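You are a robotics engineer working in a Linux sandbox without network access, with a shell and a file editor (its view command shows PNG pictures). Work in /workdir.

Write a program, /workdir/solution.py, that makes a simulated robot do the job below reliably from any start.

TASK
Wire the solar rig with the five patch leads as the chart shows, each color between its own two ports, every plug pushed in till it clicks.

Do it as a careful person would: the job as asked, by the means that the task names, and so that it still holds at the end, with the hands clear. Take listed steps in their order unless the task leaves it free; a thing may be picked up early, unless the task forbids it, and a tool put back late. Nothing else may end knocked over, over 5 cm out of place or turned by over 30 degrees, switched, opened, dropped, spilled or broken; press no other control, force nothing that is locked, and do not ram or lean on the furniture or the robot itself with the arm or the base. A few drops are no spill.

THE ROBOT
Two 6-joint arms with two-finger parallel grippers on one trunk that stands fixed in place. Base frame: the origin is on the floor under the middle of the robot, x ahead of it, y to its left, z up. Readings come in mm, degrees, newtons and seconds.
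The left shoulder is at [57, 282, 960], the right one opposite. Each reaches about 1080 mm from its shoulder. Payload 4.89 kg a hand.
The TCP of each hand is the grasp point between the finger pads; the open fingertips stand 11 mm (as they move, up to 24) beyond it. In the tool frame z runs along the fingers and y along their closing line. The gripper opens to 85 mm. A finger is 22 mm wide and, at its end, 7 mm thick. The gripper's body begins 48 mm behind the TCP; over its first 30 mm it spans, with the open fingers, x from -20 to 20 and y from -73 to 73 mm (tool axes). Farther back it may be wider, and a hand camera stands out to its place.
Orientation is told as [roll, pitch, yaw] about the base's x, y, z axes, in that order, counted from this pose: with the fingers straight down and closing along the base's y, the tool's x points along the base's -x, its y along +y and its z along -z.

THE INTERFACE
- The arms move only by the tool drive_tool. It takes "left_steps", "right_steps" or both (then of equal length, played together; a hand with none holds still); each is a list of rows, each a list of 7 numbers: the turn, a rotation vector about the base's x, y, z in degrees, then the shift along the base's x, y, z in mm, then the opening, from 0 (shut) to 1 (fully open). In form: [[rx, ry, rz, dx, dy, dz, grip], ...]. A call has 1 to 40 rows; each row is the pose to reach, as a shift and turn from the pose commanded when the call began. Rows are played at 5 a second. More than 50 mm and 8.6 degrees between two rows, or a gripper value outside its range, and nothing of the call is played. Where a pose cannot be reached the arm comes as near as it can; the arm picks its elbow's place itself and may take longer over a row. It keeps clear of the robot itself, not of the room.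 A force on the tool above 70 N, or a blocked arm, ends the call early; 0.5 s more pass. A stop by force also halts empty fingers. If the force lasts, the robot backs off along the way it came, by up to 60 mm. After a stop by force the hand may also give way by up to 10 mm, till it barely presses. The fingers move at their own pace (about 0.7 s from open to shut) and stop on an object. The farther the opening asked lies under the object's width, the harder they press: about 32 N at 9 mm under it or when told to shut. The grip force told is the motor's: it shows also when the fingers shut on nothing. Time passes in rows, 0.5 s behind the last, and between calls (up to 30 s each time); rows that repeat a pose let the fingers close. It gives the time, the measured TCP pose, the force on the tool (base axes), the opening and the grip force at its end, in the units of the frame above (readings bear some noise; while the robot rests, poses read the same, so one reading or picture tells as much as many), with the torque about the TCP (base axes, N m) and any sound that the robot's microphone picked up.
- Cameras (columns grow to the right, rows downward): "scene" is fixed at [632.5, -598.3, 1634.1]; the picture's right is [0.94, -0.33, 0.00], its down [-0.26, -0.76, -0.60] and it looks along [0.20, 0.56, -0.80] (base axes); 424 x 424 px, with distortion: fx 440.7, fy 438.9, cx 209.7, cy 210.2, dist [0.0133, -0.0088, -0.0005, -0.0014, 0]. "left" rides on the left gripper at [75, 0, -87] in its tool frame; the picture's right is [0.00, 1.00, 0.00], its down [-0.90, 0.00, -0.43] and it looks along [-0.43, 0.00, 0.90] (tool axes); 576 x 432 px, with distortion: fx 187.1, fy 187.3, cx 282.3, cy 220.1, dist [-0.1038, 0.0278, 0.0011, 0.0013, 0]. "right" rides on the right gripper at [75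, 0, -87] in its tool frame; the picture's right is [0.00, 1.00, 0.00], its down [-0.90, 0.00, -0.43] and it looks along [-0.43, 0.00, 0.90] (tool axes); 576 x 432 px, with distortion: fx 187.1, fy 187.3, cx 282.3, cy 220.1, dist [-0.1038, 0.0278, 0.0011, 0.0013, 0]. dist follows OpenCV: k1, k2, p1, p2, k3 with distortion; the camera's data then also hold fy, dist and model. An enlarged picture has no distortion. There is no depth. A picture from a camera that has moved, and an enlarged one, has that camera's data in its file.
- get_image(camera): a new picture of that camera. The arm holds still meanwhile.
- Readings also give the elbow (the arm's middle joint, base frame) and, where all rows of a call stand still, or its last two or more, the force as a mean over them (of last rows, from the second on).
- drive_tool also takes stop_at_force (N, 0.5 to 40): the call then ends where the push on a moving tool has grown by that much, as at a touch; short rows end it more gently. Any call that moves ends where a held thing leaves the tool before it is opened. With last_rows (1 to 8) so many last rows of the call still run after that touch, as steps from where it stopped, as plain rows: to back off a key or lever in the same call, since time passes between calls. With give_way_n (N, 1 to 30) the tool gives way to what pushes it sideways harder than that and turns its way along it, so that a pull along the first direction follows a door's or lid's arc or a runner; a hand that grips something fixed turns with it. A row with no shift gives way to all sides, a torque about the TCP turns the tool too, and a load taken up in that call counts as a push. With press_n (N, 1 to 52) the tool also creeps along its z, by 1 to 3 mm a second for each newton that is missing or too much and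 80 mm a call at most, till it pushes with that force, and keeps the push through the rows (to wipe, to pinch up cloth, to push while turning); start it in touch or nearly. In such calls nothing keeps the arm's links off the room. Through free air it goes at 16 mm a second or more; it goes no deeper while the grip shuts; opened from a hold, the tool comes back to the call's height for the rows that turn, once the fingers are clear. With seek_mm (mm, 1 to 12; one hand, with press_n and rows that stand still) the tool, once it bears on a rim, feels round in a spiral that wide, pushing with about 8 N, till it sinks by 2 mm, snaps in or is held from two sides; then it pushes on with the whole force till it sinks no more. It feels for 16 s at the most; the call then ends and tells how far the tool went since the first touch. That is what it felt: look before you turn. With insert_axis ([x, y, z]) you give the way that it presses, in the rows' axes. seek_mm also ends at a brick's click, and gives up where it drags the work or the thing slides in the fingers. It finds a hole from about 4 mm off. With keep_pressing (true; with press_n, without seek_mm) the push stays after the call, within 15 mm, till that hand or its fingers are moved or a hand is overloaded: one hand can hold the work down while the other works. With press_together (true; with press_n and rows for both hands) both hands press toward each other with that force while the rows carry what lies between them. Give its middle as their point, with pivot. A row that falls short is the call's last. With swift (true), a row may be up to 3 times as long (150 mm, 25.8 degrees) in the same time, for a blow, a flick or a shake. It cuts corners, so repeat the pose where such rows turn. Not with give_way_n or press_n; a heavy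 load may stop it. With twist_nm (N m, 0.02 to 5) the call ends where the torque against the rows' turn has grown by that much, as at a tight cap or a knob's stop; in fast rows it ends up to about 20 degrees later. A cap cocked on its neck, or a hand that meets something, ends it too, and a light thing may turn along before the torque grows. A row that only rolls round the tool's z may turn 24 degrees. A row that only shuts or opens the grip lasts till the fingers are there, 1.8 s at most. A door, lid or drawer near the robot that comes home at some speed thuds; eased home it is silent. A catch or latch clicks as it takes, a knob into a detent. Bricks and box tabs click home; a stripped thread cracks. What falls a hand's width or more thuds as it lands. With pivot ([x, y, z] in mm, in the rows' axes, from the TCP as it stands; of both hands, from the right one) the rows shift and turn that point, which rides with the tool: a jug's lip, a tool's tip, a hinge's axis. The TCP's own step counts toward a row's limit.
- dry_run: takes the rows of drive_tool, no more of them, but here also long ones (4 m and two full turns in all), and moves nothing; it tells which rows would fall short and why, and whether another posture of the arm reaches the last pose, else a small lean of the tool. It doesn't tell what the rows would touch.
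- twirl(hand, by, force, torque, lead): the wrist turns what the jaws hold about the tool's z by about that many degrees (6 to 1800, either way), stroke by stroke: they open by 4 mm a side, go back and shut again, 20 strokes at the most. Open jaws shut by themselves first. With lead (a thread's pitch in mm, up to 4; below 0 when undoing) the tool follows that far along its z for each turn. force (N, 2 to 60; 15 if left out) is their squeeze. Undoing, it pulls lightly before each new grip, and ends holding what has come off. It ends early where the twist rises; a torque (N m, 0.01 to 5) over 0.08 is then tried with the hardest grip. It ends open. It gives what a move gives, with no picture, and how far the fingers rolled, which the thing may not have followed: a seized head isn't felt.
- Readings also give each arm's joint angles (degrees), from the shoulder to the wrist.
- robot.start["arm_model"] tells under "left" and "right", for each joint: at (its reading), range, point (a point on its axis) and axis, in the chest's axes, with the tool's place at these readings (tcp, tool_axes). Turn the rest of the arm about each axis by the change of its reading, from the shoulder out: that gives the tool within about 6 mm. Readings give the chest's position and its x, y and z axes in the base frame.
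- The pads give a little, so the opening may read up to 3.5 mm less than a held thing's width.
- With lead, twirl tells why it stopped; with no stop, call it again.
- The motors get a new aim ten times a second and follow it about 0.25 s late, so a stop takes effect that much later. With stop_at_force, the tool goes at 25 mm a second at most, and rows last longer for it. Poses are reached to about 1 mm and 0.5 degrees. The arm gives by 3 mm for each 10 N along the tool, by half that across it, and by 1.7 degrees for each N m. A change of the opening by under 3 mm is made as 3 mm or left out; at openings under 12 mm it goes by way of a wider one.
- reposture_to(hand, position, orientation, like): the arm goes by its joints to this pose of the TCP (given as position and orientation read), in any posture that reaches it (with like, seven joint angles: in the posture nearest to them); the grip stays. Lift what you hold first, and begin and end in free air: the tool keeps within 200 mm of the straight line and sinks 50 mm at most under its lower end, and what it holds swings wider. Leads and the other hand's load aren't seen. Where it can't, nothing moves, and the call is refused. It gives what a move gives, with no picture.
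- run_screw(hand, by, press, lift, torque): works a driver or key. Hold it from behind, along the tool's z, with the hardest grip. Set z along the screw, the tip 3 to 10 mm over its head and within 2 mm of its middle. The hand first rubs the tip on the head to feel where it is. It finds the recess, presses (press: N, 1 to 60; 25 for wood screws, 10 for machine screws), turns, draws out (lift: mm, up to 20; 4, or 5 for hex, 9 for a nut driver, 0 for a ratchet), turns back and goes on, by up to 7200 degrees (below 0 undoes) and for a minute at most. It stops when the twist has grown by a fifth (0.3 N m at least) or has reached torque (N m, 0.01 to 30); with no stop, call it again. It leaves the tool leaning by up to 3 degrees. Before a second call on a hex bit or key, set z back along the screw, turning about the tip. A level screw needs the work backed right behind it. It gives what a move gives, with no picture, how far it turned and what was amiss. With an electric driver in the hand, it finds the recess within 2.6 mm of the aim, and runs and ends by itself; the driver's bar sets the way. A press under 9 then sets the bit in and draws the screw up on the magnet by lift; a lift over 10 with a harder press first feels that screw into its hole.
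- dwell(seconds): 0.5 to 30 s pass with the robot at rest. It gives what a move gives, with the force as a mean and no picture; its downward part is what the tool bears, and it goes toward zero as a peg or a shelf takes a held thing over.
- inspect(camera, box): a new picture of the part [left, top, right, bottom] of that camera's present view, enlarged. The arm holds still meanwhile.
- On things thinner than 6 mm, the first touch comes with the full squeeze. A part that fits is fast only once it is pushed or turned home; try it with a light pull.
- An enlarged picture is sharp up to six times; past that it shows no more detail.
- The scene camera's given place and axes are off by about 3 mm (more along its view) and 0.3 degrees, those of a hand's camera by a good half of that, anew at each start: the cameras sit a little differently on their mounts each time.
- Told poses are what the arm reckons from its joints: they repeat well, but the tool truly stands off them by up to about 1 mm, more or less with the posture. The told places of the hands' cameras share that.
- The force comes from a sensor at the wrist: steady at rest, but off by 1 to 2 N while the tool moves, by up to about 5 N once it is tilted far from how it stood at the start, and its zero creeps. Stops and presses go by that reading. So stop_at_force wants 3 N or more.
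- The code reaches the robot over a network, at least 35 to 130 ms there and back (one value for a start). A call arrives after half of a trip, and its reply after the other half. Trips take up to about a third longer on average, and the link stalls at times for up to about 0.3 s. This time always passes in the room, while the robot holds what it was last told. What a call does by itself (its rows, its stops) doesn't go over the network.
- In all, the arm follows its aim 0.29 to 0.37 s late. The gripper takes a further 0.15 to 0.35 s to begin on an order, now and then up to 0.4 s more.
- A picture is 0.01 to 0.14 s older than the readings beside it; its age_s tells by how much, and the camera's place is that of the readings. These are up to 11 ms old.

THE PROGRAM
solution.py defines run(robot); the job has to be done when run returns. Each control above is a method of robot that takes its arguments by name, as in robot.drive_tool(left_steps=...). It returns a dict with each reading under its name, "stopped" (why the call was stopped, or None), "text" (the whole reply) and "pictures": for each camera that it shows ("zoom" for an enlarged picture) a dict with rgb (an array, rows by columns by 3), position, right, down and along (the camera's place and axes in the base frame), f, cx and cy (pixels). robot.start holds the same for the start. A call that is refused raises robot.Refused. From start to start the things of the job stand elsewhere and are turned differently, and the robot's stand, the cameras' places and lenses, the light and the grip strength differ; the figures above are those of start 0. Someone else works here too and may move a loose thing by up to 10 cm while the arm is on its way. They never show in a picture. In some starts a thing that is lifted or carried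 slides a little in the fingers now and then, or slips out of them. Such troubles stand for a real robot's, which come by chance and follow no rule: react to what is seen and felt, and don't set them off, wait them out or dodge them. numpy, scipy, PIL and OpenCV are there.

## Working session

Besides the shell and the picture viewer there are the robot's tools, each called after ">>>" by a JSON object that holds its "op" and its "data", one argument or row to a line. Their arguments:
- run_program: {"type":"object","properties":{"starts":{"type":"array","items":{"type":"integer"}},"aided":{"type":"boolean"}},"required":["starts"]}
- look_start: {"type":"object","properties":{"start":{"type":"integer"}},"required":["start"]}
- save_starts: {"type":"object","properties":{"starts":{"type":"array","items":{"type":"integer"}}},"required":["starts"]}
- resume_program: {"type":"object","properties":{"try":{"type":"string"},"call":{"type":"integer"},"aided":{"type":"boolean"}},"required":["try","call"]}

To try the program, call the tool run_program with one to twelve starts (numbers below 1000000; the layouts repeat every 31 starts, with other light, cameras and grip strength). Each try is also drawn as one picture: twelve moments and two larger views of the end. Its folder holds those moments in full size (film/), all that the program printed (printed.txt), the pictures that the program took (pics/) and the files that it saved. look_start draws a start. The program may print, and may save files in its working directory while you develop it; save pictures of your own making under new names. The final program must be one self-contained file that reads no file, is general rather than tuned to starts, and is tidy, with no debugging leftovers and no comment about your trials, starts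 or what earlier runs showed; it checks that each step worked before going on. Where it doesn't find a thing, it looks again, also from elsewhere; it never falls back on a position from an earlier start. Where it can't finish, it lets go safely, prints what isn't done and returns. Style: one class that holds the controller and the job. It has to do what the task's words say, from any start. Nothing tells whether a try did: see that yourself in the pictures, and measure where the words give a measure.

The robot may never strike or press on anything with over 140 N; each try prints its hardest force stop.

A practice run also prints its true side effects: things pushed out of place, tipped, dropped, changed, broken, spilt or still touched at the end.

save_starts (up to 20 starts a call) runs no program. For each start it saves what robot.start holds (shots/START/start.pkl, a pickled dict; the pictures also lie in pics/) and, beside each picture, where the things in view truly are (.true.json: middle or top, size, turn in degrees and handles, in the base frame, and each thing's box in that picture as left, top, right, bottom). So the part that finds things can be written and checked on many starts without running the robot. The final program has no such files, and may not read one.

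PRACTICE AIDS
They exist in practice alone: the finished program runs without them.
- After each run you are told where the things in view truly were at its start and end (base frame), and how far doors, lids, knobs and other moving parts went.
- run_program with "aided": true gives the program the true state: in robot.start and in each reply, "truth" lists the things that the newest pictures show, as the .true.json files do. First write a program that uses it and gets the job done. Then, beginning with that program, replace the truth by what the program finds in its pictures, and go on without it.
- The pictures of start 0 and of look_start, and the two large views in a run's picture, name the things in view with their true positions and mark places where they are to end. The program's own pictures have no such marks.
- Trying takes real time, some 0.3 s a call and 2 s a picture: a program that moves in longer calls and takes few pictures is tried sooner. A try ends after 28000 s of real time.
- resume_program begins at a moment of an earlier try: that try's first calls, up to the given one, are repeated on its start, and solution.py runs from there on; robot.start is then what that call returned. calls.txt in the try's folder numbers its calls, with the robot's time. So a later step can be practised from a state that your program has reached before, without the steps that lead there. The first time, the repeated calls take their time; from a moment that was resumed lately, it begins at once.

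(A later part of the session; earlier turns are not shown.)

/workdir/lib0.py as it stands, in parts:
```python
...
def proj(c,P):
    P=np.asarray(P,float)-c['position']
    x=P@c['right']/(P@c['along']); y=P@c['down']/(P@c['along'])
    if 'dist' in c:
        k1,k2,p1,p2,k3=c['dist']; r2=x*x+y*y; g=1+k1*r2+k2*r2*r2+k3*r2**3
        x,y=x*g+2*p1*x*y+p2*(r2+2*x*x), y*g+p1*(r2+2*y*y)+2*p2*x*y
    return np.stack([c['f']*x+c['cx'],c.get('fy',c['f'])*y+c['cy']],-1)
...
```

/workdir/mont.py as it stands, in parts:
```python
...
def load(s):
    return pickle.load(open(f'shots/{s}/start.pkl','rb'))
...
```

View /workdir/v/a.png

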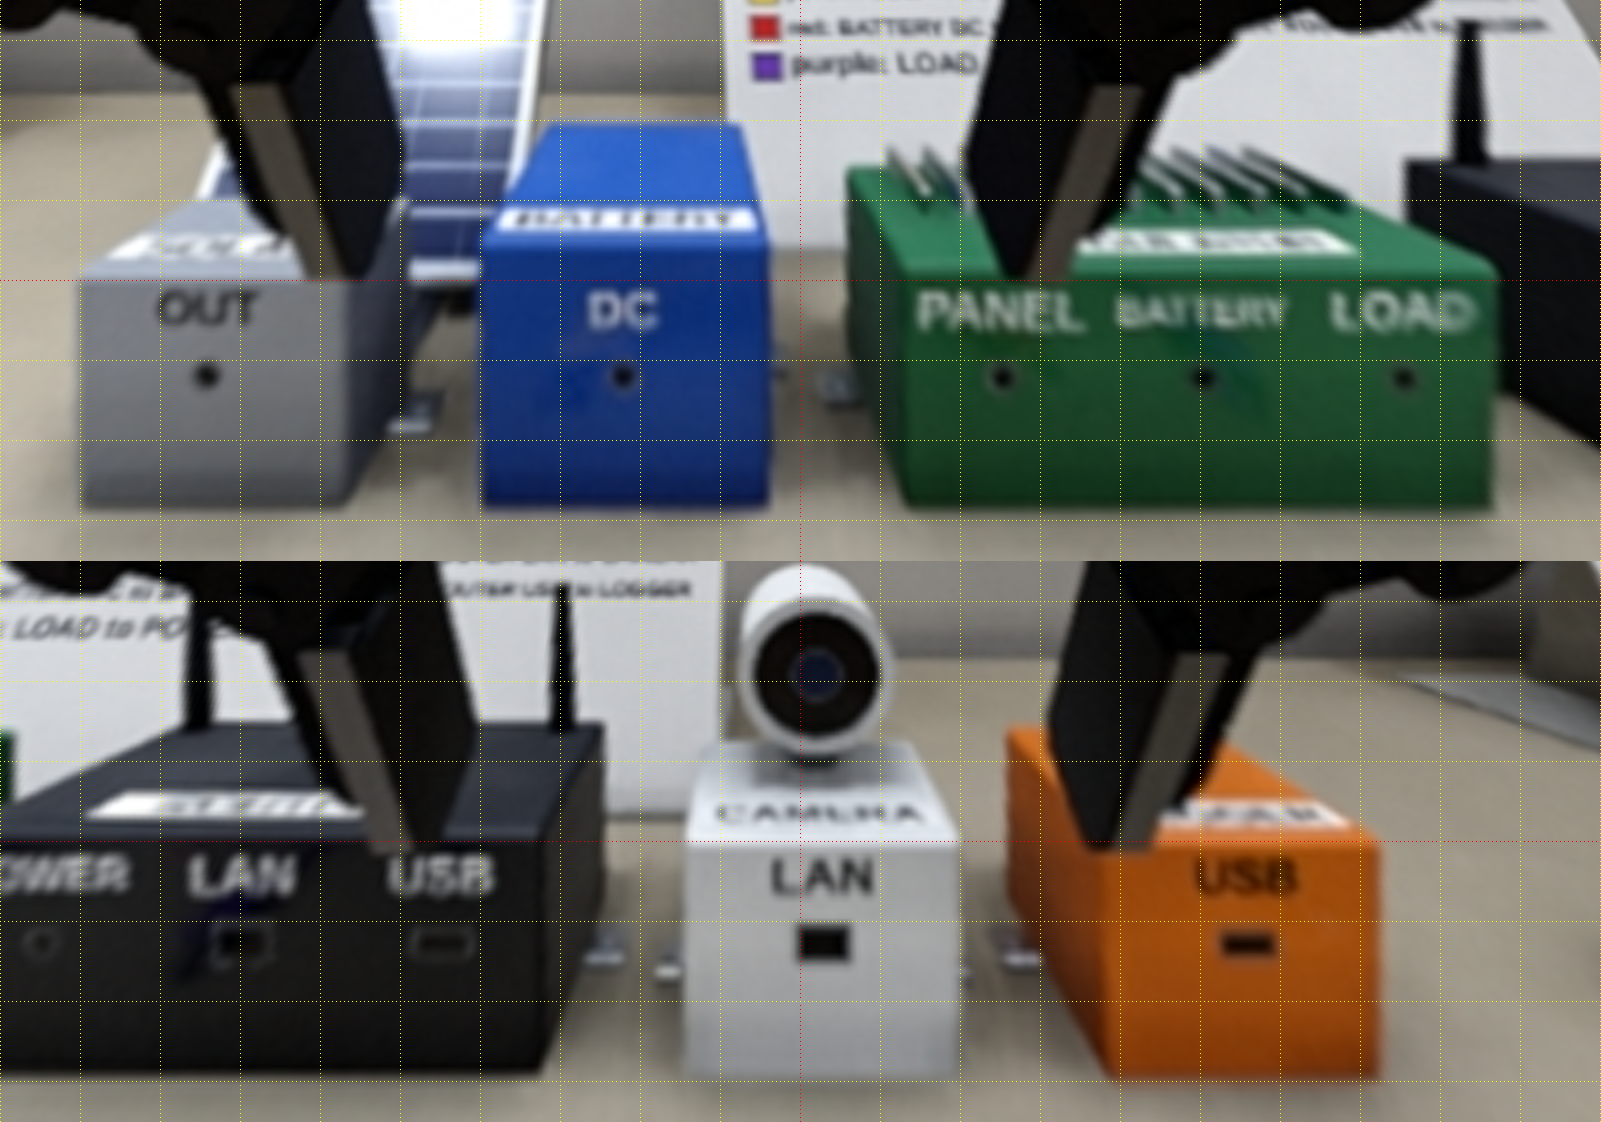

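```bash
cd /workdir && cat > t8.py <<'EOF'
from lib0 import *
import json, collections
st=collections.defaultdict(list)
for s in range(31):
    d=pickle.load(open(f'shots/{s}/start.pkl','rb'))
    for cam in('left','right','scene'):
        c=d['pictures'][cam]; tr=json.load(open(f'shots/{s}/pics/000_{cam}.true.json'))['things']
        tab=[]
        for t in tr:
            if 'patch plug' in t['name']:
                P=np.array(t['centre'])+[0,0,3]; u,v=np.round(proj(c,P)).astype(int)
                if not(3<u<c['rgb'].shape[1]-3 and 3<v<(235 if cam!='scene' else 420)): continue
                col=c['rgb'][v-1:v+2,u-1:u+2].reshape(-1,3).mean(0)
                if col.max()<40: continue
                st[cam=='scene',t['name'].split()[0]].append(cv2.cvtColor(np.float32(col)[None,None]/255,cv2.COLOR_RGB2HSV)[0,0])
                u,v=np.round(proj(c,P+[-30,30,-8])).astype(int)
                if 0<u<c['rgb'].shape[1] and 0<v<420: tab.append(c['rgb'][v,u])
        if len(tab)>2: st[cam=='scene','table'].append(cv2.cvtColor(np.float32(np.median(tab,0))[None,None]/255,cv2.COLOR_RGB2HSV)[0,0])
np.set_printoptions(precision=2,suppress=True)
for k in sorted(st):
    a=np.array(st[k]); 
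    if k[1]=='red': a[:,0]=(a[:,0]+180)%360-180
    print(k,len(a),*[np.percentile(a[:,i],[0,5,50,95,100]) for i in range(3)])
EOF
python3 t8.py; cat runs/007_start0/pics/*zoom.json | head -c 600
```

```text
(False, 'blue') 32 [217.6  218.45 219.55 221.5  229.01] [0.54 0.64 0.72 0.8  0.81] [0.51 0.59 0.82 0.95 0.96]
(False, 'green') 18 [122.55 125.32 133.65 143.04 143.06] [0.51 0.55 0.62 0.7  0.72] [0.36 0.38 0.6  0.68 0.81]
(False, 'purple') 33 [258.77 260.58 271.2  275.08 284.7 ] [0.43 0.46 0.53 0.63 0.63] [0.36 0.43 0.68 0.9  0.96]
(False, 'red') 53 [-0.53  0.72  2.95  5.74  9.49] [0.61 0.66 0.76 0.83 0.85] [0.55 0.6  0.78 0.92 0.95]
(False, 'table') 28 [35.12 36.74 41.6  63.95 81.  ] [0.06 0.07 0.19 0.27 0.27] [0.6  0.61 0.76 0.86 1.  ]
(False, 'yellow') 74 [44.91 47.49 50.93 58.77 60.79] [0.41 0.51 0.73 0.86 0.92] [0.72 0.76 0.93 0.99 1.  ]
(True, 'blue') 62 [208.99 218.48 220.12 223.62 225.23] [0.58 0.65 0.77 0.9  0.94] [0.36 0.38 0.78 0.93 0.97]
(True, 'green') 62 [112.54 127.46 134.86 140.88 146.91] [0.3  0.55 0.65 0.73 0.82] [0.27 0.4  0.57 0.72 0.97]
(True, 'purple') 62 [199.43 257.29 270.41 281.37 333.99] [0.04 0.34 0.6  0.73 0.83] [0.2  0.23 0.53 0.68 0.93]
(True, 'red') 60 [-164.39   -0.49    3.18    7.19   10.58] [0.3  0.56 0.79 0.91 0.97] [0.28 0.32 0.61 0.79 0.99]
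(True, 'table') 31 [ 32.81  34.45  40.85  57.41 136.  ] [0.05 0.13 0.19 0.28 0.31] [0.49 0.53 0.63 0.76 1.  ]
(True, 'yellow') 58 [ 38.26  41.3   46.8   54.85 204.92] [0.36 0.48 0.76 0.89 0.94] [0.28 0.39 0.71 0.85 0.99]
{"position": [736.7, -47.2, 834.0], "right": [-0.2117, 0.9774, 0.0033], "down": [0.7428, 0.1587, 0.6504], "along": [0.6352, 0.1401, -0.7596], "f": 1102.2, "cx": 284.2, "cy": 56.1, "age_s": 0.042}{"position": [736.7, -47.2, 834.1], "right": [-0.2117, 0.9773, 0.0033], "down": [0.7427, 0.1587, 0.6505], "along": [0.6352, 0.1402, -0.7595], "f": 1102.2, "cx": 284.2, "cy": 56.1, "age_s": 0.02}{"position": [753.9, -37.7, 863.9], "right": [-0.2027, 0.9793, 0.0035], "down": [0.7446, 0.1518, 0.65], "along": [0.636, 0.1344, -0.7599], "f": 1097.0, "cx": 284.2, "cy": -33.2, "age_s": 0.031}{"position": [784.
```

```bash
cd /workdir && cat > main.py <<'EOF'
"""Wires the solar rig: ten plugs, found by sight, each pushed into its port till it clicks.

Lengths are mm, angles degrees, forces N.  Frames:
  rig   origin midway along the row of ports; x into the devices, y to the left, z up
  plug  origin in the middle of its body; x toward the metal tip, z up
"""
from collections import namedtuple

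import cv2
import numpy as np
from scipy.ndimage import gaussian_filter, map_coordinates
from scipy.optimize import least_squares
from scipy.spatial.transform import Rotation

Shape = namedtuple("Shape", "width height tip hole")
JACK = Shape(13, 13, 10, (6.7, 6.7))
LAN = Shape(15, 13, 13, (12.9, 9.2))
USB = Shape(17, 11, 9, (13.2, 5.7))
BODY, BOOT = 14, 24         # from a plug's middle to its body's ends and to its boot's end

# The chart: each color's kind of plug and its two ports, the left one first.
CHART = {
    "yellow": (JACK, "SOLAR OUT", "REGULATOR PANEL"),
    "red": (JACK, "BATTERY DC", "REGULATOR BATTERY"),
    "purple": (JACK, "REGULATOR LOAD", "ROUTER POWER"),
    "blue": (LAN, "ROUTER LAN", "CAMERA LAN"),
    "green": (USB, "ROUTER USB", "LOGGER USB"),
}
COLOR_OF = {port: color for color, row in CHART.items() for port in row[1:]}

# The rig: where the ports lie along it, and the colored fronts by which it is found.
PORT_Y = {"SOLAR OUT": 350, "BATTERY DC": 245, "REGULATOR PANEL": 150, "REGULATOR BATTERY": 100,
          "REGULATOR LOAD": 50, "ROUTER POWER": -50, "ROUTER LAN": -100, "ROUTER USB": -150,
          "CAMERA LAN": -245, "LOGGER USB": -350}
PORT_HEIGHT = 36
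FRONTS = {"blue": (209, 281), "green": (26, 174), "orange": (-384, -316)}

# Middle and half width of each hue, with the bench taken as grey.
HUES = {"yellow": (54, 15), "red": (357, 17), "purple": (264, 19), "blue": (223, 19),
        "green": (142, 30), "orange": (26, 14)}
BENCH_TINT = np.array([1.0, 0.95, 0.83])

FINGER = 24                 # from the TCP to the tips of nearly shut fingers
LEAN = 12                   # the hand leans back by this, to stay clear of the devices
ARM_STIFFNESS = 3.6         # N per mm
X, Y, Z = np.eye(3)
FINGERS_DOWN = np.diag([-1.0, 1.0, -1.0])


class Hitch(Exception):
    """A step did not work out."""


class Pose(namedtuple("Pose", "p R")):
    """A place and its axes; a @ b chains two poses, or carries points out of a's frame."""

    def __matmul__(self, other):
        if isinstance(other, Pose):
            return Pose(self.p + self.R @ other.p, self.R @ other.R)
        return self.p + np.asarray(other, float) @ self.R.T

    def inv(self):
        return Pose(-self.R.T @ self.p, self.R.T)

    def shifted(self, by):
        return Pose(self.p + by, self.R)

    def nudged(self, x):
        """Shifted by x[:3] and turned by the rotation vector x[3:], in its own axes."""
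        return self @ Pose(np.asarray(x[:3], float), Rotation.from_rotvec(x[3:], True).as_matrix())

    def angles(self):
        return Rotation.from_matrix(self.R).as_euler("xyz", True)


Picture = namedtuple("Picture", "rgb pose f center dist")


def pose(x=0.0, y=0.0, z=0.0, roll=0.0, pitch=0.0, yaw=0.0):
    turn = Rotation.from_euler("xyz", [roll, pitch, yaw], True)
    return Pose(np.array([x, y, z], float), turn.as_matrix())


def tool_pose(*args, **kwargs):
    """A pose of the tool, its angles counted from fingers straight down."""
    return pose(*args, **kwargs) @ Pose(np.zeros(3), FINGERS_DOWN)


def unit(v):
    return v / np.linalg.norm(v, axis=-1, keepdims=True)


def project(pic, points):
    local = pic.pose.inv() @ points
    depth = np.maximum(local[..., 2], 1.0)
    x, y = np.clip(local[..., 0] / depth, -3, 3), np.clip(local[..., 1] / depth, -3, 3)
    k1, k2, p1, p2, k3 = pic.dist
    r2 = x * x + y * y
    gain = 1 + r2 * (k1 + r2 * (k2 + r2 * k3))
    bent = [x * gain + 2 * p1 * x * y + p2 * (r2 + 2 * x * x),
            y * gain + p1 * (r2 + 2 * y * y) + 2 * p2 * x * y]
    return np.stack(bent, -1) * pic.f + pic.center


def sample(pic, image, points):
    """The image's values where a grid of points appears in the picture."""
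    uv = project(pic, points).astype(np.float32)
    return cv2.remap(image, uv[..., 0], uv[..., 1], cv2.INTER_LINEAR)


def color_share(rgb, color):
    """How surely each pixel has this color, from 0 to 1."""
    hue = cv2.cvtColor(rgb / 255, cv2.COLOR_RGB2HSV)[..., 0]
    middle, half = HUES[color]
    off = abs((hue - middle + 180) % 360 - 180)
    high, low = rgb.max(-1), rgb.min(-1)
    saturation = (high - low) / (high + 12)
    return np.clip((saturation - 0.2) / 0.25, 0, 1) * np.clip((1.3 - off / half) / 0.6, 0, 1)


def plug_hulls(shape):
    """Surface points of a plug's two convex parts: the rounded body and the boot."""
    a, b = np.meshgrid(*[np.linspace(0, np.pi / 2, 7)] * 2)
    corner = 3 * np.stack([np.cos(a) * np.cos(b), np.cos(a) * np.sin(b), np.sin(a)], -1)
    corner = corner.reshape(-1, 3) + [BODY - 3, shape.width / 2 - 3, shape.height / 2 - 3]
    body = [corner * [i, j, k] for i in (-1, 1) for j in (-1, 1) for k in (-1, 1)]
    return np.concatenate(body), cone(-BODY, 4.5, -BOOT, 3.0)


def cone(x0, r0, x1, r1):
    t = np.linspace(0, 2 * np.pi, 40, endpoint=False)
    return np.concatenate([np.stack([np.full(40, x), r * np.cos(t), r * np.sin(t)], -1)
                           for x, r in ((x0, r0), (x1, r1))])


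def outline(pic, plug, points, gap):
    """Points evenly spaced along a convex part's silhouette, their outward normals, its polygon."""
    uv = project(pic, plug @ points).astype(np.float32)
    order = cv2.convexHull(uv, returnPoints=False)[:, 0]
    order = np.append(order, order[0])
    sides = np.diff(uv[order], axis=0)
    run = np.r_[0, np.cumsum(np.linalg.norm(sides, axis=1))]
    at = np.arange(0, run[-1], gap)
    side = np.searchsorted(run, at, side="right") - 1
    part = ((at - run[side]) / (run[side + 1] - run[side]))[:, None]
    spots = points[order[side]] * (1 - part) + points[order[side + 1]] * part
    normals = unit(sides[side][:, ::-1] * [1, -1])
    normals *= np.sign(((uv[order[side]] - uv.mean(0)) * normals).sum(1))[:, None]
    return spots, normals, uv[order]


def color_edges(pic, share, uv, normals, reach, width):
    """How far along each normal the color ends, in pixels, and whether it ends there at all."""
    def along(image, offsets):
        at = uv[:, None] + offsets[..., None] * normals[:, None]
        return map_coordinates(image, [at[..., 1], at[..., 0]], order=1, cval=np.nan)

    k = int(2 * width)
    t = np.arange(-reach - width, reach + width + 0.01, 0.5)
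    total = np.pad(np.cumsum(along(share, t[None]), 1), ((0, 0), (1, 0)))
    drop = np.nan_to_num(2 * total[:, k:-k] - total[:, :-2 * k] - total[:, 2 * k:]) / k
    t = t[k:len(t) - k + 1] - 0.25
    best = (drop * (1 - 0.3 * (t / reach) ** 2)).argmax(1)
    across = t[best, None] + np.arange(-3, 3.01, 0.25)
    rgb = np.nan_to_num(np.stack([along(pic.rgb[..., i], across) for i in range(3)], -1))
    inner, outer = rgb[:, :3].mean(1, keepdims=True), rgb[:, -3:].mean(1, keepdims=True)
    mix = ((rgb - outer) * (inner - outer)).sum(-1) / (((inner - outer) ** 2).sum(-1) + 1e-6)
    return t[best] + (np.clip(mix, 0, 1).mean(1) - 0.5) * 6.25, drop[np.arange(len(uv)), best] > 0.5


def fit_plug(pics, color, guess, spread, reaches=(3, 1.5, 0.7, 0.4), held=False):
    """Fits a plug's outline to pictures; gives its pose and the part of the outline that agrees.

    spread is the doubt in the guess along and about its axes.  The flanks of a held plug are
    left out, since the pads mirror its color.
    """
    body, boot = plug_hulls(CHART[color][0])
    cord = cone(-BOOT, 2.0, -BOOT - 15, 2.0)
    shares = [color_share(cv2.GaussianBlur(pic.rgb, (0, 0), 0.7), color) for pic in pics]
    x, spread = np.zeros(6), np.asarray(spread, float)
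    for reach in reaches:
        plug, seen, count = guess.nudged(x), [], 0
        for pic, share in zip(pics, shares):
            scale = pic.f[0] / max((pic.pose.inv() @ plug.p)[2], 30)
            parts = [outline(pic, plug, part, gap * scale)
                     for part, gap in ((body, 0.6), (boot, 0.3), (cord, 9))]
            for index, (spots, normals, _) in enumerate(parts[:2]):
                uv = project(pic, plug @ spots)
                keep = np.all([[cv2.pointPolygonTest(other[2], tuple(q), True) < -0.35 * scale
                                for q in uv] for other in parts if other is not parts[index]], 0)
                if held:
                    keep &= (spots[:, 0] < 3.2 - BODY) | (spots[:, 0] > BODY - 2.4)
                spots, normals, uv = spots[keep], normals[keep], uv[keep]
                offsets, found = color_edges(pic, share, uv, normals, max(reach * scale, 2),
                                             max(0.4 * scale, 2))
                edges = uv + offsets[:, None] * normals
                seen.append((pic, scale, spots[found], edges[found], normals[found]))
                count += len(spots)

        def misses(x):
            plug = guess.nudged(x)
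            return np.concatenate([((project(pic, plug @ spots) - edges) * normals).sum(1) / scale
                                   for pic, scale, spots, edges, normals in seen])

        def costs(x):
            miss = misses(x) / (reach / 4)
            return np.r_[np.sign(miss) * np.sqrt(np.log1p(miss ** 2)) * reach / 1.2, x / spread]

        x = least_squares(costs, x, x_scale=spread, max_nfev=25).x
    return guess.nudged(x), (abs(misses(x)) < 0.3).sum() / max(count, 1)


def find_port(pic, expected, shape, search):
    """Finds a port's light rim on the devices' front, near the expected pose; None if unseen."""
    step, (a, b) = 0.1, np.array(shape.hole) / 2

    def grid(margin):
        ny, nz = round((a + 1 + margin) / step), round((b + 1 + margin) / step)
        return np.meshgrid(np.arange(-ny, ny + 1) * step, np.arange(-nz, nz + 1) * step)

    y, z = grid(0)
    out = np.hypot(y, z) - a if shape is JACK else np.maximum(abs(y) - a, abs(z) - b)
    pixel = np.linalg.norm(expected.p - pic.pose.p) / pic.f[0]
    rim = gaussian_filter(np.float32((out > 0) & (out < 0.7)), 0.9 * pixel / step)
    y, z = grid(search)
    front = sample(pic, pic.rgb.min(-1), expected @ np.stack([0 * y, y, z], -1))
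    match = cv2.matchTemplate(front + np.float32(np.cos(37 * y + 53 * z)), rim,
                              cv2.TM_CCOEFF_NORMED, mask=np.float32(out < 0.4))
    match = np.nan_to_num(match, posinf=0, neginf=0)
    row, column = np.unravel_index(match.argmax(), match.shape)
    if match.max() < 0.8:
        return None
    return expected @ [0, column * step - search, row * step - search]


class SolarRigJob:
    """Drives the two arms, one at a time, and does the wiring."""

    def __init__(self, robot):
        self.robot = robot
        self.now = dict(robot.start)
        self.hand = "right"
        self.grips = {"left": 1.0, "right": 1.0}
        self.rigs = {}
        self.tints = {name: BENCH_TINT for name in ("left", "right", "scene")}
        self.mount_errors = {name: np.zeros(6) for name in self.tints}
        self.lenses = {}
        for hand in self.grips:
            self.hand = hand
            told = self.picture(robot.start["pictures"][hand], hand)
            self.lenses[hand] = told._replace(pose=self.tool().inv() @ told.pose)
        self.seated = set()
        self.holding = None

    # ---------------------------------------------------------------- arms

    def read(self, name):
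        return np.array(self.now[f"{self.hand}_{name}"], float)

    def tool(self):
        return tool_pose(*self.read("position"), *self.read("orientation"))

    @property
    def rig(self):
        return self.rigs[self.hand]

    def play(self, rows, **options):
        rows = [[float(v) for v in row] for row in rows]
        try:
            self.now = self.robot.drive_tool(**{f"{self.hand}_steps": rows}, **options)
        except self.robot.Refused as refusal:
            raise Hitch(f"a move was refused: {refusal}") from refusal
        self.grips[self.hand] = rows[-1][6]
        return self.now

    def move(self, goal, opening=None, step=45, touch=None):
        """Goes straight to a pose.  With touch it stops at that force, and tells whether it did."""
        grip = self.grips[self.hand] if opening is None else opening / 85
        start = self.tool()
        turn = Rotation.from_matrix(goal.R @ start.R.T).as_rotvec(True)
        shift = goal.p - start.p
        count = max(np.linalg.norm(shift) / step, np.linalg.norm(turn) / min(8, step / 4), 1)
        count = min(int(np.ceil(count)), 40)
        rows = [[*(turn * k / count), *(shift * k / count), grip] for k in range(1, count + 1)]
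        stopped = self.play(rows, **({"stop_at_force": touch} if touch else {}))["stopped"]
        if stopped and touch:
            return True
        if stopped or np.linalg.norm(self.tool().p - goal.p) > 12:
            raise Hitch(f"the {self.hand} hand fell short: {stopped or 'out of reach'}")
        return False

    def settle(self, goal):
        """Goes to a nearby pose and corrects what is left."""
        for _ in range(4):
            self.move(goal, step=12)
            if np.linalg.norm(self.tool().p - goal.p) < 0.6:
                return

    def set_opening(self, opening):
        self.play([[0, 0, 0, 0, 0, 0, opening / 85]] * 2)

    def travel(self, goal, opening=None):
        """Goes to a pose above the work, rising clear of it first."""
        here = self.tool()
        clear = min(goal.p[2], self.rig.p[2] + 130) if self.hand in self.rigs else goal.p[2]
        if here.p[2] < clear - 15:
            self.move(here.shifted(Z * (clear - here.p[2])))
        self.move(goal, opening)

    def park(self):
        side = 1 if self.hand == "left" else -1
        self.travel(tool_pose(470, 560 * side, 1100))

    def use(self, hand):
        if hand != self.hand:
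            self.park()
            self.hand = hand

    # ---------------------------------------------------------------- cameras

    def picture(self, data, camera):
        axes = np.column_stack([data["right"], data["down"], data["along"]])
        told = Pose(np.array(data["position"], float), Rotation.from_matrix(axes).as_matrix())
        return Picture(np.float32(data["rgb"] / self.tints[camera]),
                       told.nudged(self.mount_errors[camera]),
                       np.array([data["f"], data.get("fy", data["f"])]),
                       np.array([data["cx"], data["cy"]]), data.get("dist", np.zeros(5)))

    def snapshot(self, camera):
        return self.picture(self.robot.get_image(camera=camera)["pictures"][camera], camera)

    def zoom(self, point, times):
        """An enlarged picture of a point from the working hand's camera."""
        lens = self.lenses[self.hand]
        size = np.array(lens.rgb.shape[1::-1])
        half = size / times / 2
        middle = np.clip(project(lens, self.tool().inv() @ point), half, size - half)
        box = [int(v) for v in (*(middle - half), *(middle + half))]
        reply = self.robot.inspect(camera=self.hand, box=box)
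        return self.picture(reply["pictures"]["zoom"], self.hand)

    def viewpoint(self, frame, point, distance, pitch, yaw=0.0):
        """The tool pose, turned so in a frame, that has a point straight ahead of its camera."""
        turned = frame @ tool_pose(pitch=pitch, yaw=yaw)
        return Pose(point - turned.R @ (self.lenses[self.hand].pose @ (Z * distance)), turned.R)

    # ---------------------------------------------------------------- finding the rig

    @staticmethod
    def match_rig(pic, height):
        """The rig's pose that lays the colored fronts best on the picture, and how well."""
        probes = {}
        for color, (right, left) in FRONTS.items():
            ys = np.linspace(right + 6, left - 6, 5)
            on = [(0, y, z) for y in ys for z in (-27, -12)]
            off = [(-14, y, -PORT_HEIGHT) for y in ys]
            off += [(-2, y, -30) for y in (right - 14, left + 14) for _ in range(2)]
            probes[color] = np.array(on), np.array(off)
        shares = {color: color_share(pic.rgb, color) for color in FRONTS}
        best, score = np.array([850.0, 0, 0]), 0
        for span, step, blur in ((240, 12, 2.5), (21, 3, 1.2)):
            shifts = np.arange(-span, span + 1, step)
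            xs, ys = best[0] + shifts, best[1] + shifts
            places = np.stack([*np.meshgrid(xs, ys), np.full((len(xs), len(ys)), height)], -1)
            places = places.reshape(-1, 1, 3)
            soft = {color: cv2.GaussianBlur(share, (0, 0), blur) for color, share in shares.items()}
            results = []
            for yaw in best[2] + shifts / 6:
                scores = 0
                for color, (on, off) in probes.items():
                    for sign, points in ((1, on), (-1, off)):
                        spots = places + pose(yaw=yaw) @ points
                        scores = scores + sign * sample(pic, soft[color], spots).mean(1) / len(probes)
                results.append((scores.max(), *places[scores.argmax(), 0, :2], yaw))
            score, *best = max(results)
        return pose(best[0], best[1], height, yaw=best[2]), score

    def find_rig(self):
        """A rough pose of the rig, from the working hand's camera or else the scene's."""
        side = 1 if self.hand == "left" else -1
        for x, y, z in ((600, 0, 1010), (520, 100 * side, 1100), (660, -60 * side, 960)):
            self.travel(tool_pose(x, y, z, pitch=-28), 85)
            for camera in (self.hand, "scene"):
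                rig, score = self.match_rig(self.snapshot(camera), 776)
                print("rig", camera, rig.p, rig.angles()[2], score)
                if score > 0.55:
                    yield rig

    def port(self, name):
        return self.rig @ pose(y=PORT_Y[name])

    def calibrate(self):
        """Sights ports from several sides; solves for the rig's pose and the camera's mounting."""
        side = 1 if self.hand == "left" else -1
        self.mount_errors[self.hand] = np.zeros(6)
        sightings, start, x = [], self.rig, np.zeros(10)
        spread = np.array([30, 30, 10, 4, 1.3, 1.3, 1.3, 0.2, 0.2, 0.2])

        def rig_at(x):
            return start @ pose(*x[:3], yaw=x[3])

        def costs(x):
            misses = [(project(pic._replace(pose=pic.pose.nudged(x[4:])), rig_at(x) @ (Y * y)) - uv)
                      * 230 / pic.f for pic, y, uv in sightings]
            miss = np.concatenate(misses) / 0.4
            return np.r_[np.sign(miss) * np.sqrt(2 * np.log1p(miss ** 2 / 2)), x / spread]

        for y, pitch, yaw in ((0, -42, 0), (100, -40, 32), (100, -8, 0), (150, -40, -32),
                              (290, -40, -30), (290, -42, 15), (290, -8, 0)):
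            target = self.rig @ (Y * y * side)
            self.travel(self.viewpoint(self.rig, target, 235, pitch, yaw * side), 85)
            pic = self.zoom(target, 3)
            for name, port_y in PORT_Y.items():
                if abs(port_y - y * side) <= 100:
                    search = 5 if len(sightings) > 5 else 15
                    spot = find_port(pic, self.port(name), CHART[COLOR_OF[name]][0], search)
                    if spot is not None:
                        sightings.append((pic, port_y, project(pic, spot)))
            if not sightings:
                return False
            x = least_squares(costs, x, x_scale=spread).x
            self.rigs[self.hand] = rig_at(x)
        misses = abs(costs(x)[:-len(x)])
        print("calib", self.hand, len(sightings), np.round(x, 2), self.rig.p, self.rig.angles()[2],
              np.round(np.percentile(misses, [50, 90, 100]), 2))
        if len(sightings) < 8 or np.median(misses) > 1.2:
            return False
        self.mount_errors[self.hand] = x[4:]
        return True

    def survey(self):
        """Finds the rig and measures it with each hand."""
        self.park()
        self.use("left")
        self.park()
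        for hand in ("left", "right"):
            self.use(hand)
            for rig in self.find_rig():
                self.rigs[hand] = rig
                if self.calibrate():
                    break
            else:
                raise Hitch("the rig was not found")
            self.balance_colors()

    def balance_colors(self):
        """Takes the bench in front of the rig as this camera's grey."""
        self.travel(self.rig @ tool_pose(-150, 0, 200))
        pic = self.snapshot(self.hand)
        x, y = np.meshgrid(np.arange(-200, -30, 5), np.arange(-300, 300, 5))
        bench = sample(pic, pic.rgb, self.rig @ np.stack([x, y, 0 * x - PORT_HEIGHT], -1))
        tint = np.median(bench.reshape(-1, 3), 0) * self.tints[self.hand]
        self.tints[self.hand] = np.clip(tint / tint[0], BENCH_TINT - 0.12, BENCH_TINT + 0.12)

    # ---------------------------------------------------------------- finding plugs

    def color_map(self, pics, color, low, high):
        """A color's share on the level of lying plugs, a pixel a mm, over a range of rig x and y."""
        x, y = np.meshgrid(np.arange(low[0], high[0]), np.arange(low[1], high[1]))
        points = self.rig @ np.stack([x, y, 0 * x + 6 - PORT_HEIGHT], -1)
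        layers = [sample(pic, color_share(cv2.GaussianBlur(pic.rgb, (0, 0), 0.6), color), points)
                  for pic in pics]
        return np.max(layers, 0) * (x < -6)

    def spot_plugs(self, pics, color, low, high):
        """Poses of what looks like a lying plug of this color, the likeliest first."""
        shape = CHART[color][0]
        share = np.pad(np.float32(self.color_map(pics, color, low, high)), 60)
        disk = np.float32(cv2.getStructuringElement(cv2.MORPH_ELLIPSE, (13, 13)))
        wide = np.float32(cv2.getStructuringElement(cv2.MORPH_ELLIPSE, (41, 41)))
        thick = cv2.filter2D(share, -1, disk / disk.sum())
        thick[cv2.filter2D(share, -1, wide / wide.sum()) > 0.6] = 0
        parts = [*plug_hulls(shape), cone(-BOOT, 2.0, -BOOT - 10, 2.0)]
        found = []
        for _ in range(8):
            row, column = np.unravel_index(thick.argmax(), thick.shape)
            if thick[row, column] < 0.55:
                break
            corner = np.array([column - 60 + low[0], row - 60 + low[1]])
            sight = np.r_[corner, 6 - PORT_HEIGHT] - self.rig.inv() @ pics[0].pose.p
            patch, results = share[row - 60:row + 61, column - 60:column + 61], []
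            for yaw in range(-180, 180, 6):
                inside = np.zeros((85, 85), np.uint8)
                for part in parts:
                    points = pose(yaw=yaw) @ part
                    flat = points[:, :2] - points[:, 2:] * sight[:2] / sight[2]
                    hull = cv2.convexHull(np.int32((flat + 42) * 16))
                    cv2.fillConvexPoly(inside, hull, 1, shift=4)
                around = cv2.dilate(inside, np.ones((7, 7))) - inside
                weights = np.float32(inside / inside.sum() - around / around.sum())
                _, score, _, at = cv2.minMaxLoc(cv2.matchTemplate(patch, weights, cv2.TM_CCORR))
                results.append((score, *(corner + at - 18), yaw))
            score, x, y, yaw = max(results)
            cv2.circle(thick, (int(column), int(row)), 16, 0, -1)
            plug = self.rig @ pose(x, y, shape.height / 2 - PORT_HEIGHT, yaw=yaw)
            if score > 0.45:
                found.append((score, plug))
        found.sort(key=lambda item: -item[0])
        print("spot", color, [(round(s, 2), np.round(p.p[:2]).tolist(), round(p.angles()[2])) for s, p in found])
        plugs = []
        for _, plug in found:
            if all(np.linalg.norm(plug.p - other.p) > 12 for other in plugs):
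                plugs.append(plug)
        return plugs

    def open_ports(self, color):
        return [name for name in CHART[color][1:] if name not in self.seated]

    def overview(self):
        """Looks over the bench; gives (plug, port) for every loose plug in sight."""
        self.travel(self.rig @ tool_pose(-125, 0, 260), 85)
        pics = [self.zoom(self.rig @ [-150, y, -PORT_HEIGHT], 2) for y in (260, -260)]
        jobs = []
        for color in CHART:
            ports = self.open_ports(color)
            if ports:
                plugs = self.spot_plugs(pics, color, (-340, -600), (0, 600))[:len(ports)]
                plugs.sort(key=lambda plug: -(self.rig.inv() @ plug.p)[1])
                if len(plugs) < len(ports) and plugs:
                    ports.sort(key=lambda name: np.linalg.norm(self.port(name).p - plugs[0].p))
                jobs += zip(plugs, ports)
        return jobs

    def choose(self, jobs):
        """The job whose cord will come to lie farthest from the plugs that are still loose."""
        def cost(job):
            plug, port = job
            others = [self.port(port).inv() @ other.p for other, _ in jobs if other is not plug]
            return sum(np.exp(-(y / 30) ** 2) for _, y, _ in others) - PORT_Y[port] / 2000
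        return min(jobs, key=cost)

    # ---------------------------------------------------------------- taking a plug

    @staticmethod
    def grasp_on(plug, shape):
        """The tool's pose with the fingertips on both flanks of a plug, just above its underside."""
        low = 1 - shape.height / 2 + 11 * np.sin(np.radians(LEAN))
        return plug @ tool_pose(-1, 0, low, pitch=-LEAN) @ pose(z=-FINGER)

    def upright(self, plug):
        """A plug's pose without roll and with a limited pitch."""
        _, pitch, yaw = plug.angles()
        return pose(*plug.p, 0, np.clip(pitch, -8, 8), yaw)

    def look_closely(self, plug, color):
        """Measures a lying plug, looking along the way that the fingers will take."""
        shape = CHART[color][0]
        for _ in range(3):
            grasp = self.grasp_on(self.upright(plug), shape)
            self.travel(grasp @ pose(*(-self.lenses[self.hand].pose.p - Z * 215)), shape.width + 9)
            pic = self.zoom(plug.p, 4)
            near = np.round((self.rig.inv() @ plug.p)[:2])
            spotted = self.spot_plugs([pic], color, near - 70, near + 70)
            if not spotted:
                break
            guess = min(spotted, key=lambda other: np.linalg.norm(other.p - plug.p))
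            moved = plug.inv() @ guess
            plug, agreement = fit_plug([pic], color, guess, [3, 3, 1.5, 4, 3, 8])
            print("close", np.round(plug.p, 1), np.round(plug.angles(), 1), round(agreement, 2))
            if agreement < 0.5:
                break
            if np.linalg.norm(moved.p) < 20 and abs(moved.angles()[2]) < 25:
                return plug, pic
        raise Hitch(f"the {color} plug is not where it was seen")

    def take(self, plug, color):
        """Grips a lying plug; gives its pose in the tool's frame."""
        shape = CHART[color][0]
        plug, first = self.look_closely(plug, color)
        grasp = self.grasp_on(self.upright(plug), shape)
        self.move(grasp @ pose(z=-95))
        self.move(grasp @ pose(z=-45))
        touched = self.move(grasp @ pose(z=6), step=5, touch=4)
        short = (self.tool().inv() @ grasp.p)[2]
        print("touch", touched, np.round(self.tool().inv() @ grasp.p, 1))
        if short > 5:
            self.move(self.tool() @ pose(z=-60))
            raise Hitch(f"something is in the way of the fingers at the {color} plug")
        self.move(self.tool() @ pose(z=-1.5))
        second = self.zoom(plug @ (-X * 5), 5)
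        plug, agreement = fit_plug([first, second], color, plug, [3, 3, 3, 6, 5, 5])
        print("low", np.round(plug.p, 1), np.round(plug.angles(), 1), round(agreement, 2))
        self.holding = color
        self.set_opening(0)
        width = self.read("width")
        print("width", width)
        if abs(width - shape.width) > 1.2:
            raise Hitch(f"the grip on the {color} plug measures {width:.1f} mm")
        return self.between_pads(self.tool().inv() @ plug)

    @staticmethod
    def between_pads(held):
        """A plug's pose in the tool's frame once the pads have centered and squared it."""
        axis = unit(held.R[:, 0] * [1, 0, 1])
        return Pose(held.p * [1, 0, 1], np.column_stack([axis, Y, np.cross(axis, Y)]))

    # ---------------------------------------------------------------- plugging in

    def check_grip(self):
        width = self.read("width")
        if abs(width - CHART[self.holding][0].width) > 1.5:
            raise Hitch(f"the {self.holding} plug slipped")

    def carry(self, held, goal):
        """Brings the held plug to a pose, over the plugs that are already in."""
        start, end = self.tool(), goal @ held.inv()
        top = max(end.p[2], start.p[2], (self.rig @ held.inv()).p[2]) + 24
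        for way in (start.shifted(Z * (top - start.p[2])), end.shifted(Z * (top - end.p[2])), end):
            self.move(way, step=20)
            self.check_grip()

    def sight_port(self, held, name):
        """Sees the port and the held plug in one picture; gives the poses of both."""
        color, port = COLOR_OF[name], self.port(name)
        pic = self.zoom((self.tool() @ held) @ (X * 6), 5)
        spot = find_port(pic, port, CHART[color][0], 4)
        plug, agreement = fit_plug([pic], color, self.tool() @ held, [3, 1, 3, 0.5, 6, 1], held=True)
        change = held.inv() @ self.tool().inv() @ plug
        print("sight", None if spot is None else np.round(port.inv() @ spot, 1), np.round(change.p, 1),
              np.round(change.angles(), 1), round(agreement, 2))
        if spot is not None:
            port = Pose(spot, port.R)
        return port, held @ pose(y=change.p[1])

    def press(self, force):
        """Pushes toward the devices; tells whether a click was heard."""
        reply = self.play([[0] * 7] * 8, press_n=force, insert_axis=self.rig.R[:, 0].tolist())
        return "snap" in str(reply.get("heard", "")) or "click" in str(reply.get("heard", ""))

    def ease(self):
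        """Takes the push off."""
        push = -self.read("wrist_force") @ self.rig.R[:, 0]
        self.play([[0, 0, 0, *(-self.rig.R[:, 0] * max(push - 3, 0) / ARM_STIFFNESS), 0]])

    def insert(self, held, name):
        """Lines the held plug up with its port and pushes it home."""
        shape = CHART[COLOR_OF[name]][0]
        mouth = -BODY - shape.tip
        self.carry(held, self.port(name) @ pose(mouth - 17))
        for _ in range(3):
            port, held = self.sight_port(held, name)
            self.settle(port @ pose(mouth - 3) @ held.inv())
            for force in (18, 24, 30):
                clicked = self.press(force)
                at = port.inv() @ self.tool() @ held
                depth = at.p[0] - mouth
                print("press", force, clicked, round(depth, 1), np.round(at.p[1:], 1), self.read("wrist_force"))
                if clicked or depth < 2.5:
                    break
            if clicked:
                self.press(force)
            self.ease()
            if clicked:
                return
            self.move(port @ pose(mouth - 17) @ held.inv(), step=10)
            self.check_grip()
        raise Hitch(f"the plug did not go into {name}")

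    def let_go(self):
        self.set_opening(CHART[self.holding][0].width + 10)
        self.holding = None
        self.move(self.tool() @ pose(z=-60), step=20)

    def recover(self):
        """Lays a held plug down, if there is one, and lifts the hand clear."""
        if self.holding:
            here = self.rig.inv() @ self.tool()
            if self.read("width") > 5 and here.p[2] > 0:
                self.move(self.tool().shifted(self.rig.R[:, 0] * min(-85 - here.p[0], 0)), step=15)
                self.move(self.tool().shifted(-Z * (here.p[2] + 16)), step=5, touch=4)
            self.let_go()

    # ---------------------------------------------------------------- the job

    def wire(self, plug, name):
        middle = (plug.p[1] + self.port(name).p[1]) / 2
        if abs(middle) > 80:
            self.use("left" if middle > 0 else "right")
        self.insert(self.take(plug, COLOR_OF[name]), name)
        self.let_go()
        self.seated.add(name)

    def run(self):
        self.survey()
        for _ in range(16):
            if len(self.seated) == len(PORT_Y):
                break
            try:
                jobs = self.overview()
                plug, name = self.choose(jobs)
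                print("==", name, self.now["clock"])
                self.wire(plug, name)
            except Hitch as hitch:
                print("HITCH", hitch)
                self.recover()
        self.park()
        print("missing", set(PORT_Y) - self.seated)


def run(robot):
    SolarRigJob(robot).run()
EOF
cat > t9.py <<'EOF'
import pickle, numpy as np, time, types
from main import *
for s in range(0,31,3):
    d=pickle.load(open(f'shots/{s}/start.pkl','rb'))
    j=SolarRigJob(types.SimpleNamespace(start=d))
    t=time.time()
    out=[]
    for cam in ('scene','right'):
        rig,sc=j.match_rig(j.picture(d['pictures'][cam],cam),776)
        out+=[rig.p[:2],round(rig.angles()[2],1),round(sc,2)]
    print(s,*out,round(time.time()-t,1))
EOF
python3 t9.py
```

```text
0 [886.  45.] 11.5 0.77 [889.  42.] 11.5 0.78 0.6
3 [895.  57.] 12.0 0.81 [889.  42.] 11.5 0.79 0.6
6 [856.   6.] 12.0 0.89 [859.   9.] 11.5 0.82 0.6
9 [856.  18.] 11.5 0.79 [856.   9.] 11.5 0.96 0.6
12 [850.  72.] 11.5 0.75 [856.  75.] 12.0 0.95 0.6
15 [892.  48.] 12.0 0.77 [892.  42.] 11.5 0.94 0.6
18 [865.  81.] 11.0 0.94 [853.  75.] 12.0 0.83 0.6
21 [892.  48.] 11.5 0.75 [889.  42.] 11.0 0.75 0.6
24 [829. 117.] 10.5 0.67 [820. 117.] 11.0 0.9 0.6
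27 [871.  18.] 15.5 0.77 [853.   6.] 11.5 0.89 0.6
30 [847.  -3.] 11.5 0.76 [856.   9.] 11.5 0.97 0.6
```

```bash
cd /workdir && cp main.py solution.py
```

```text
(no output)
```

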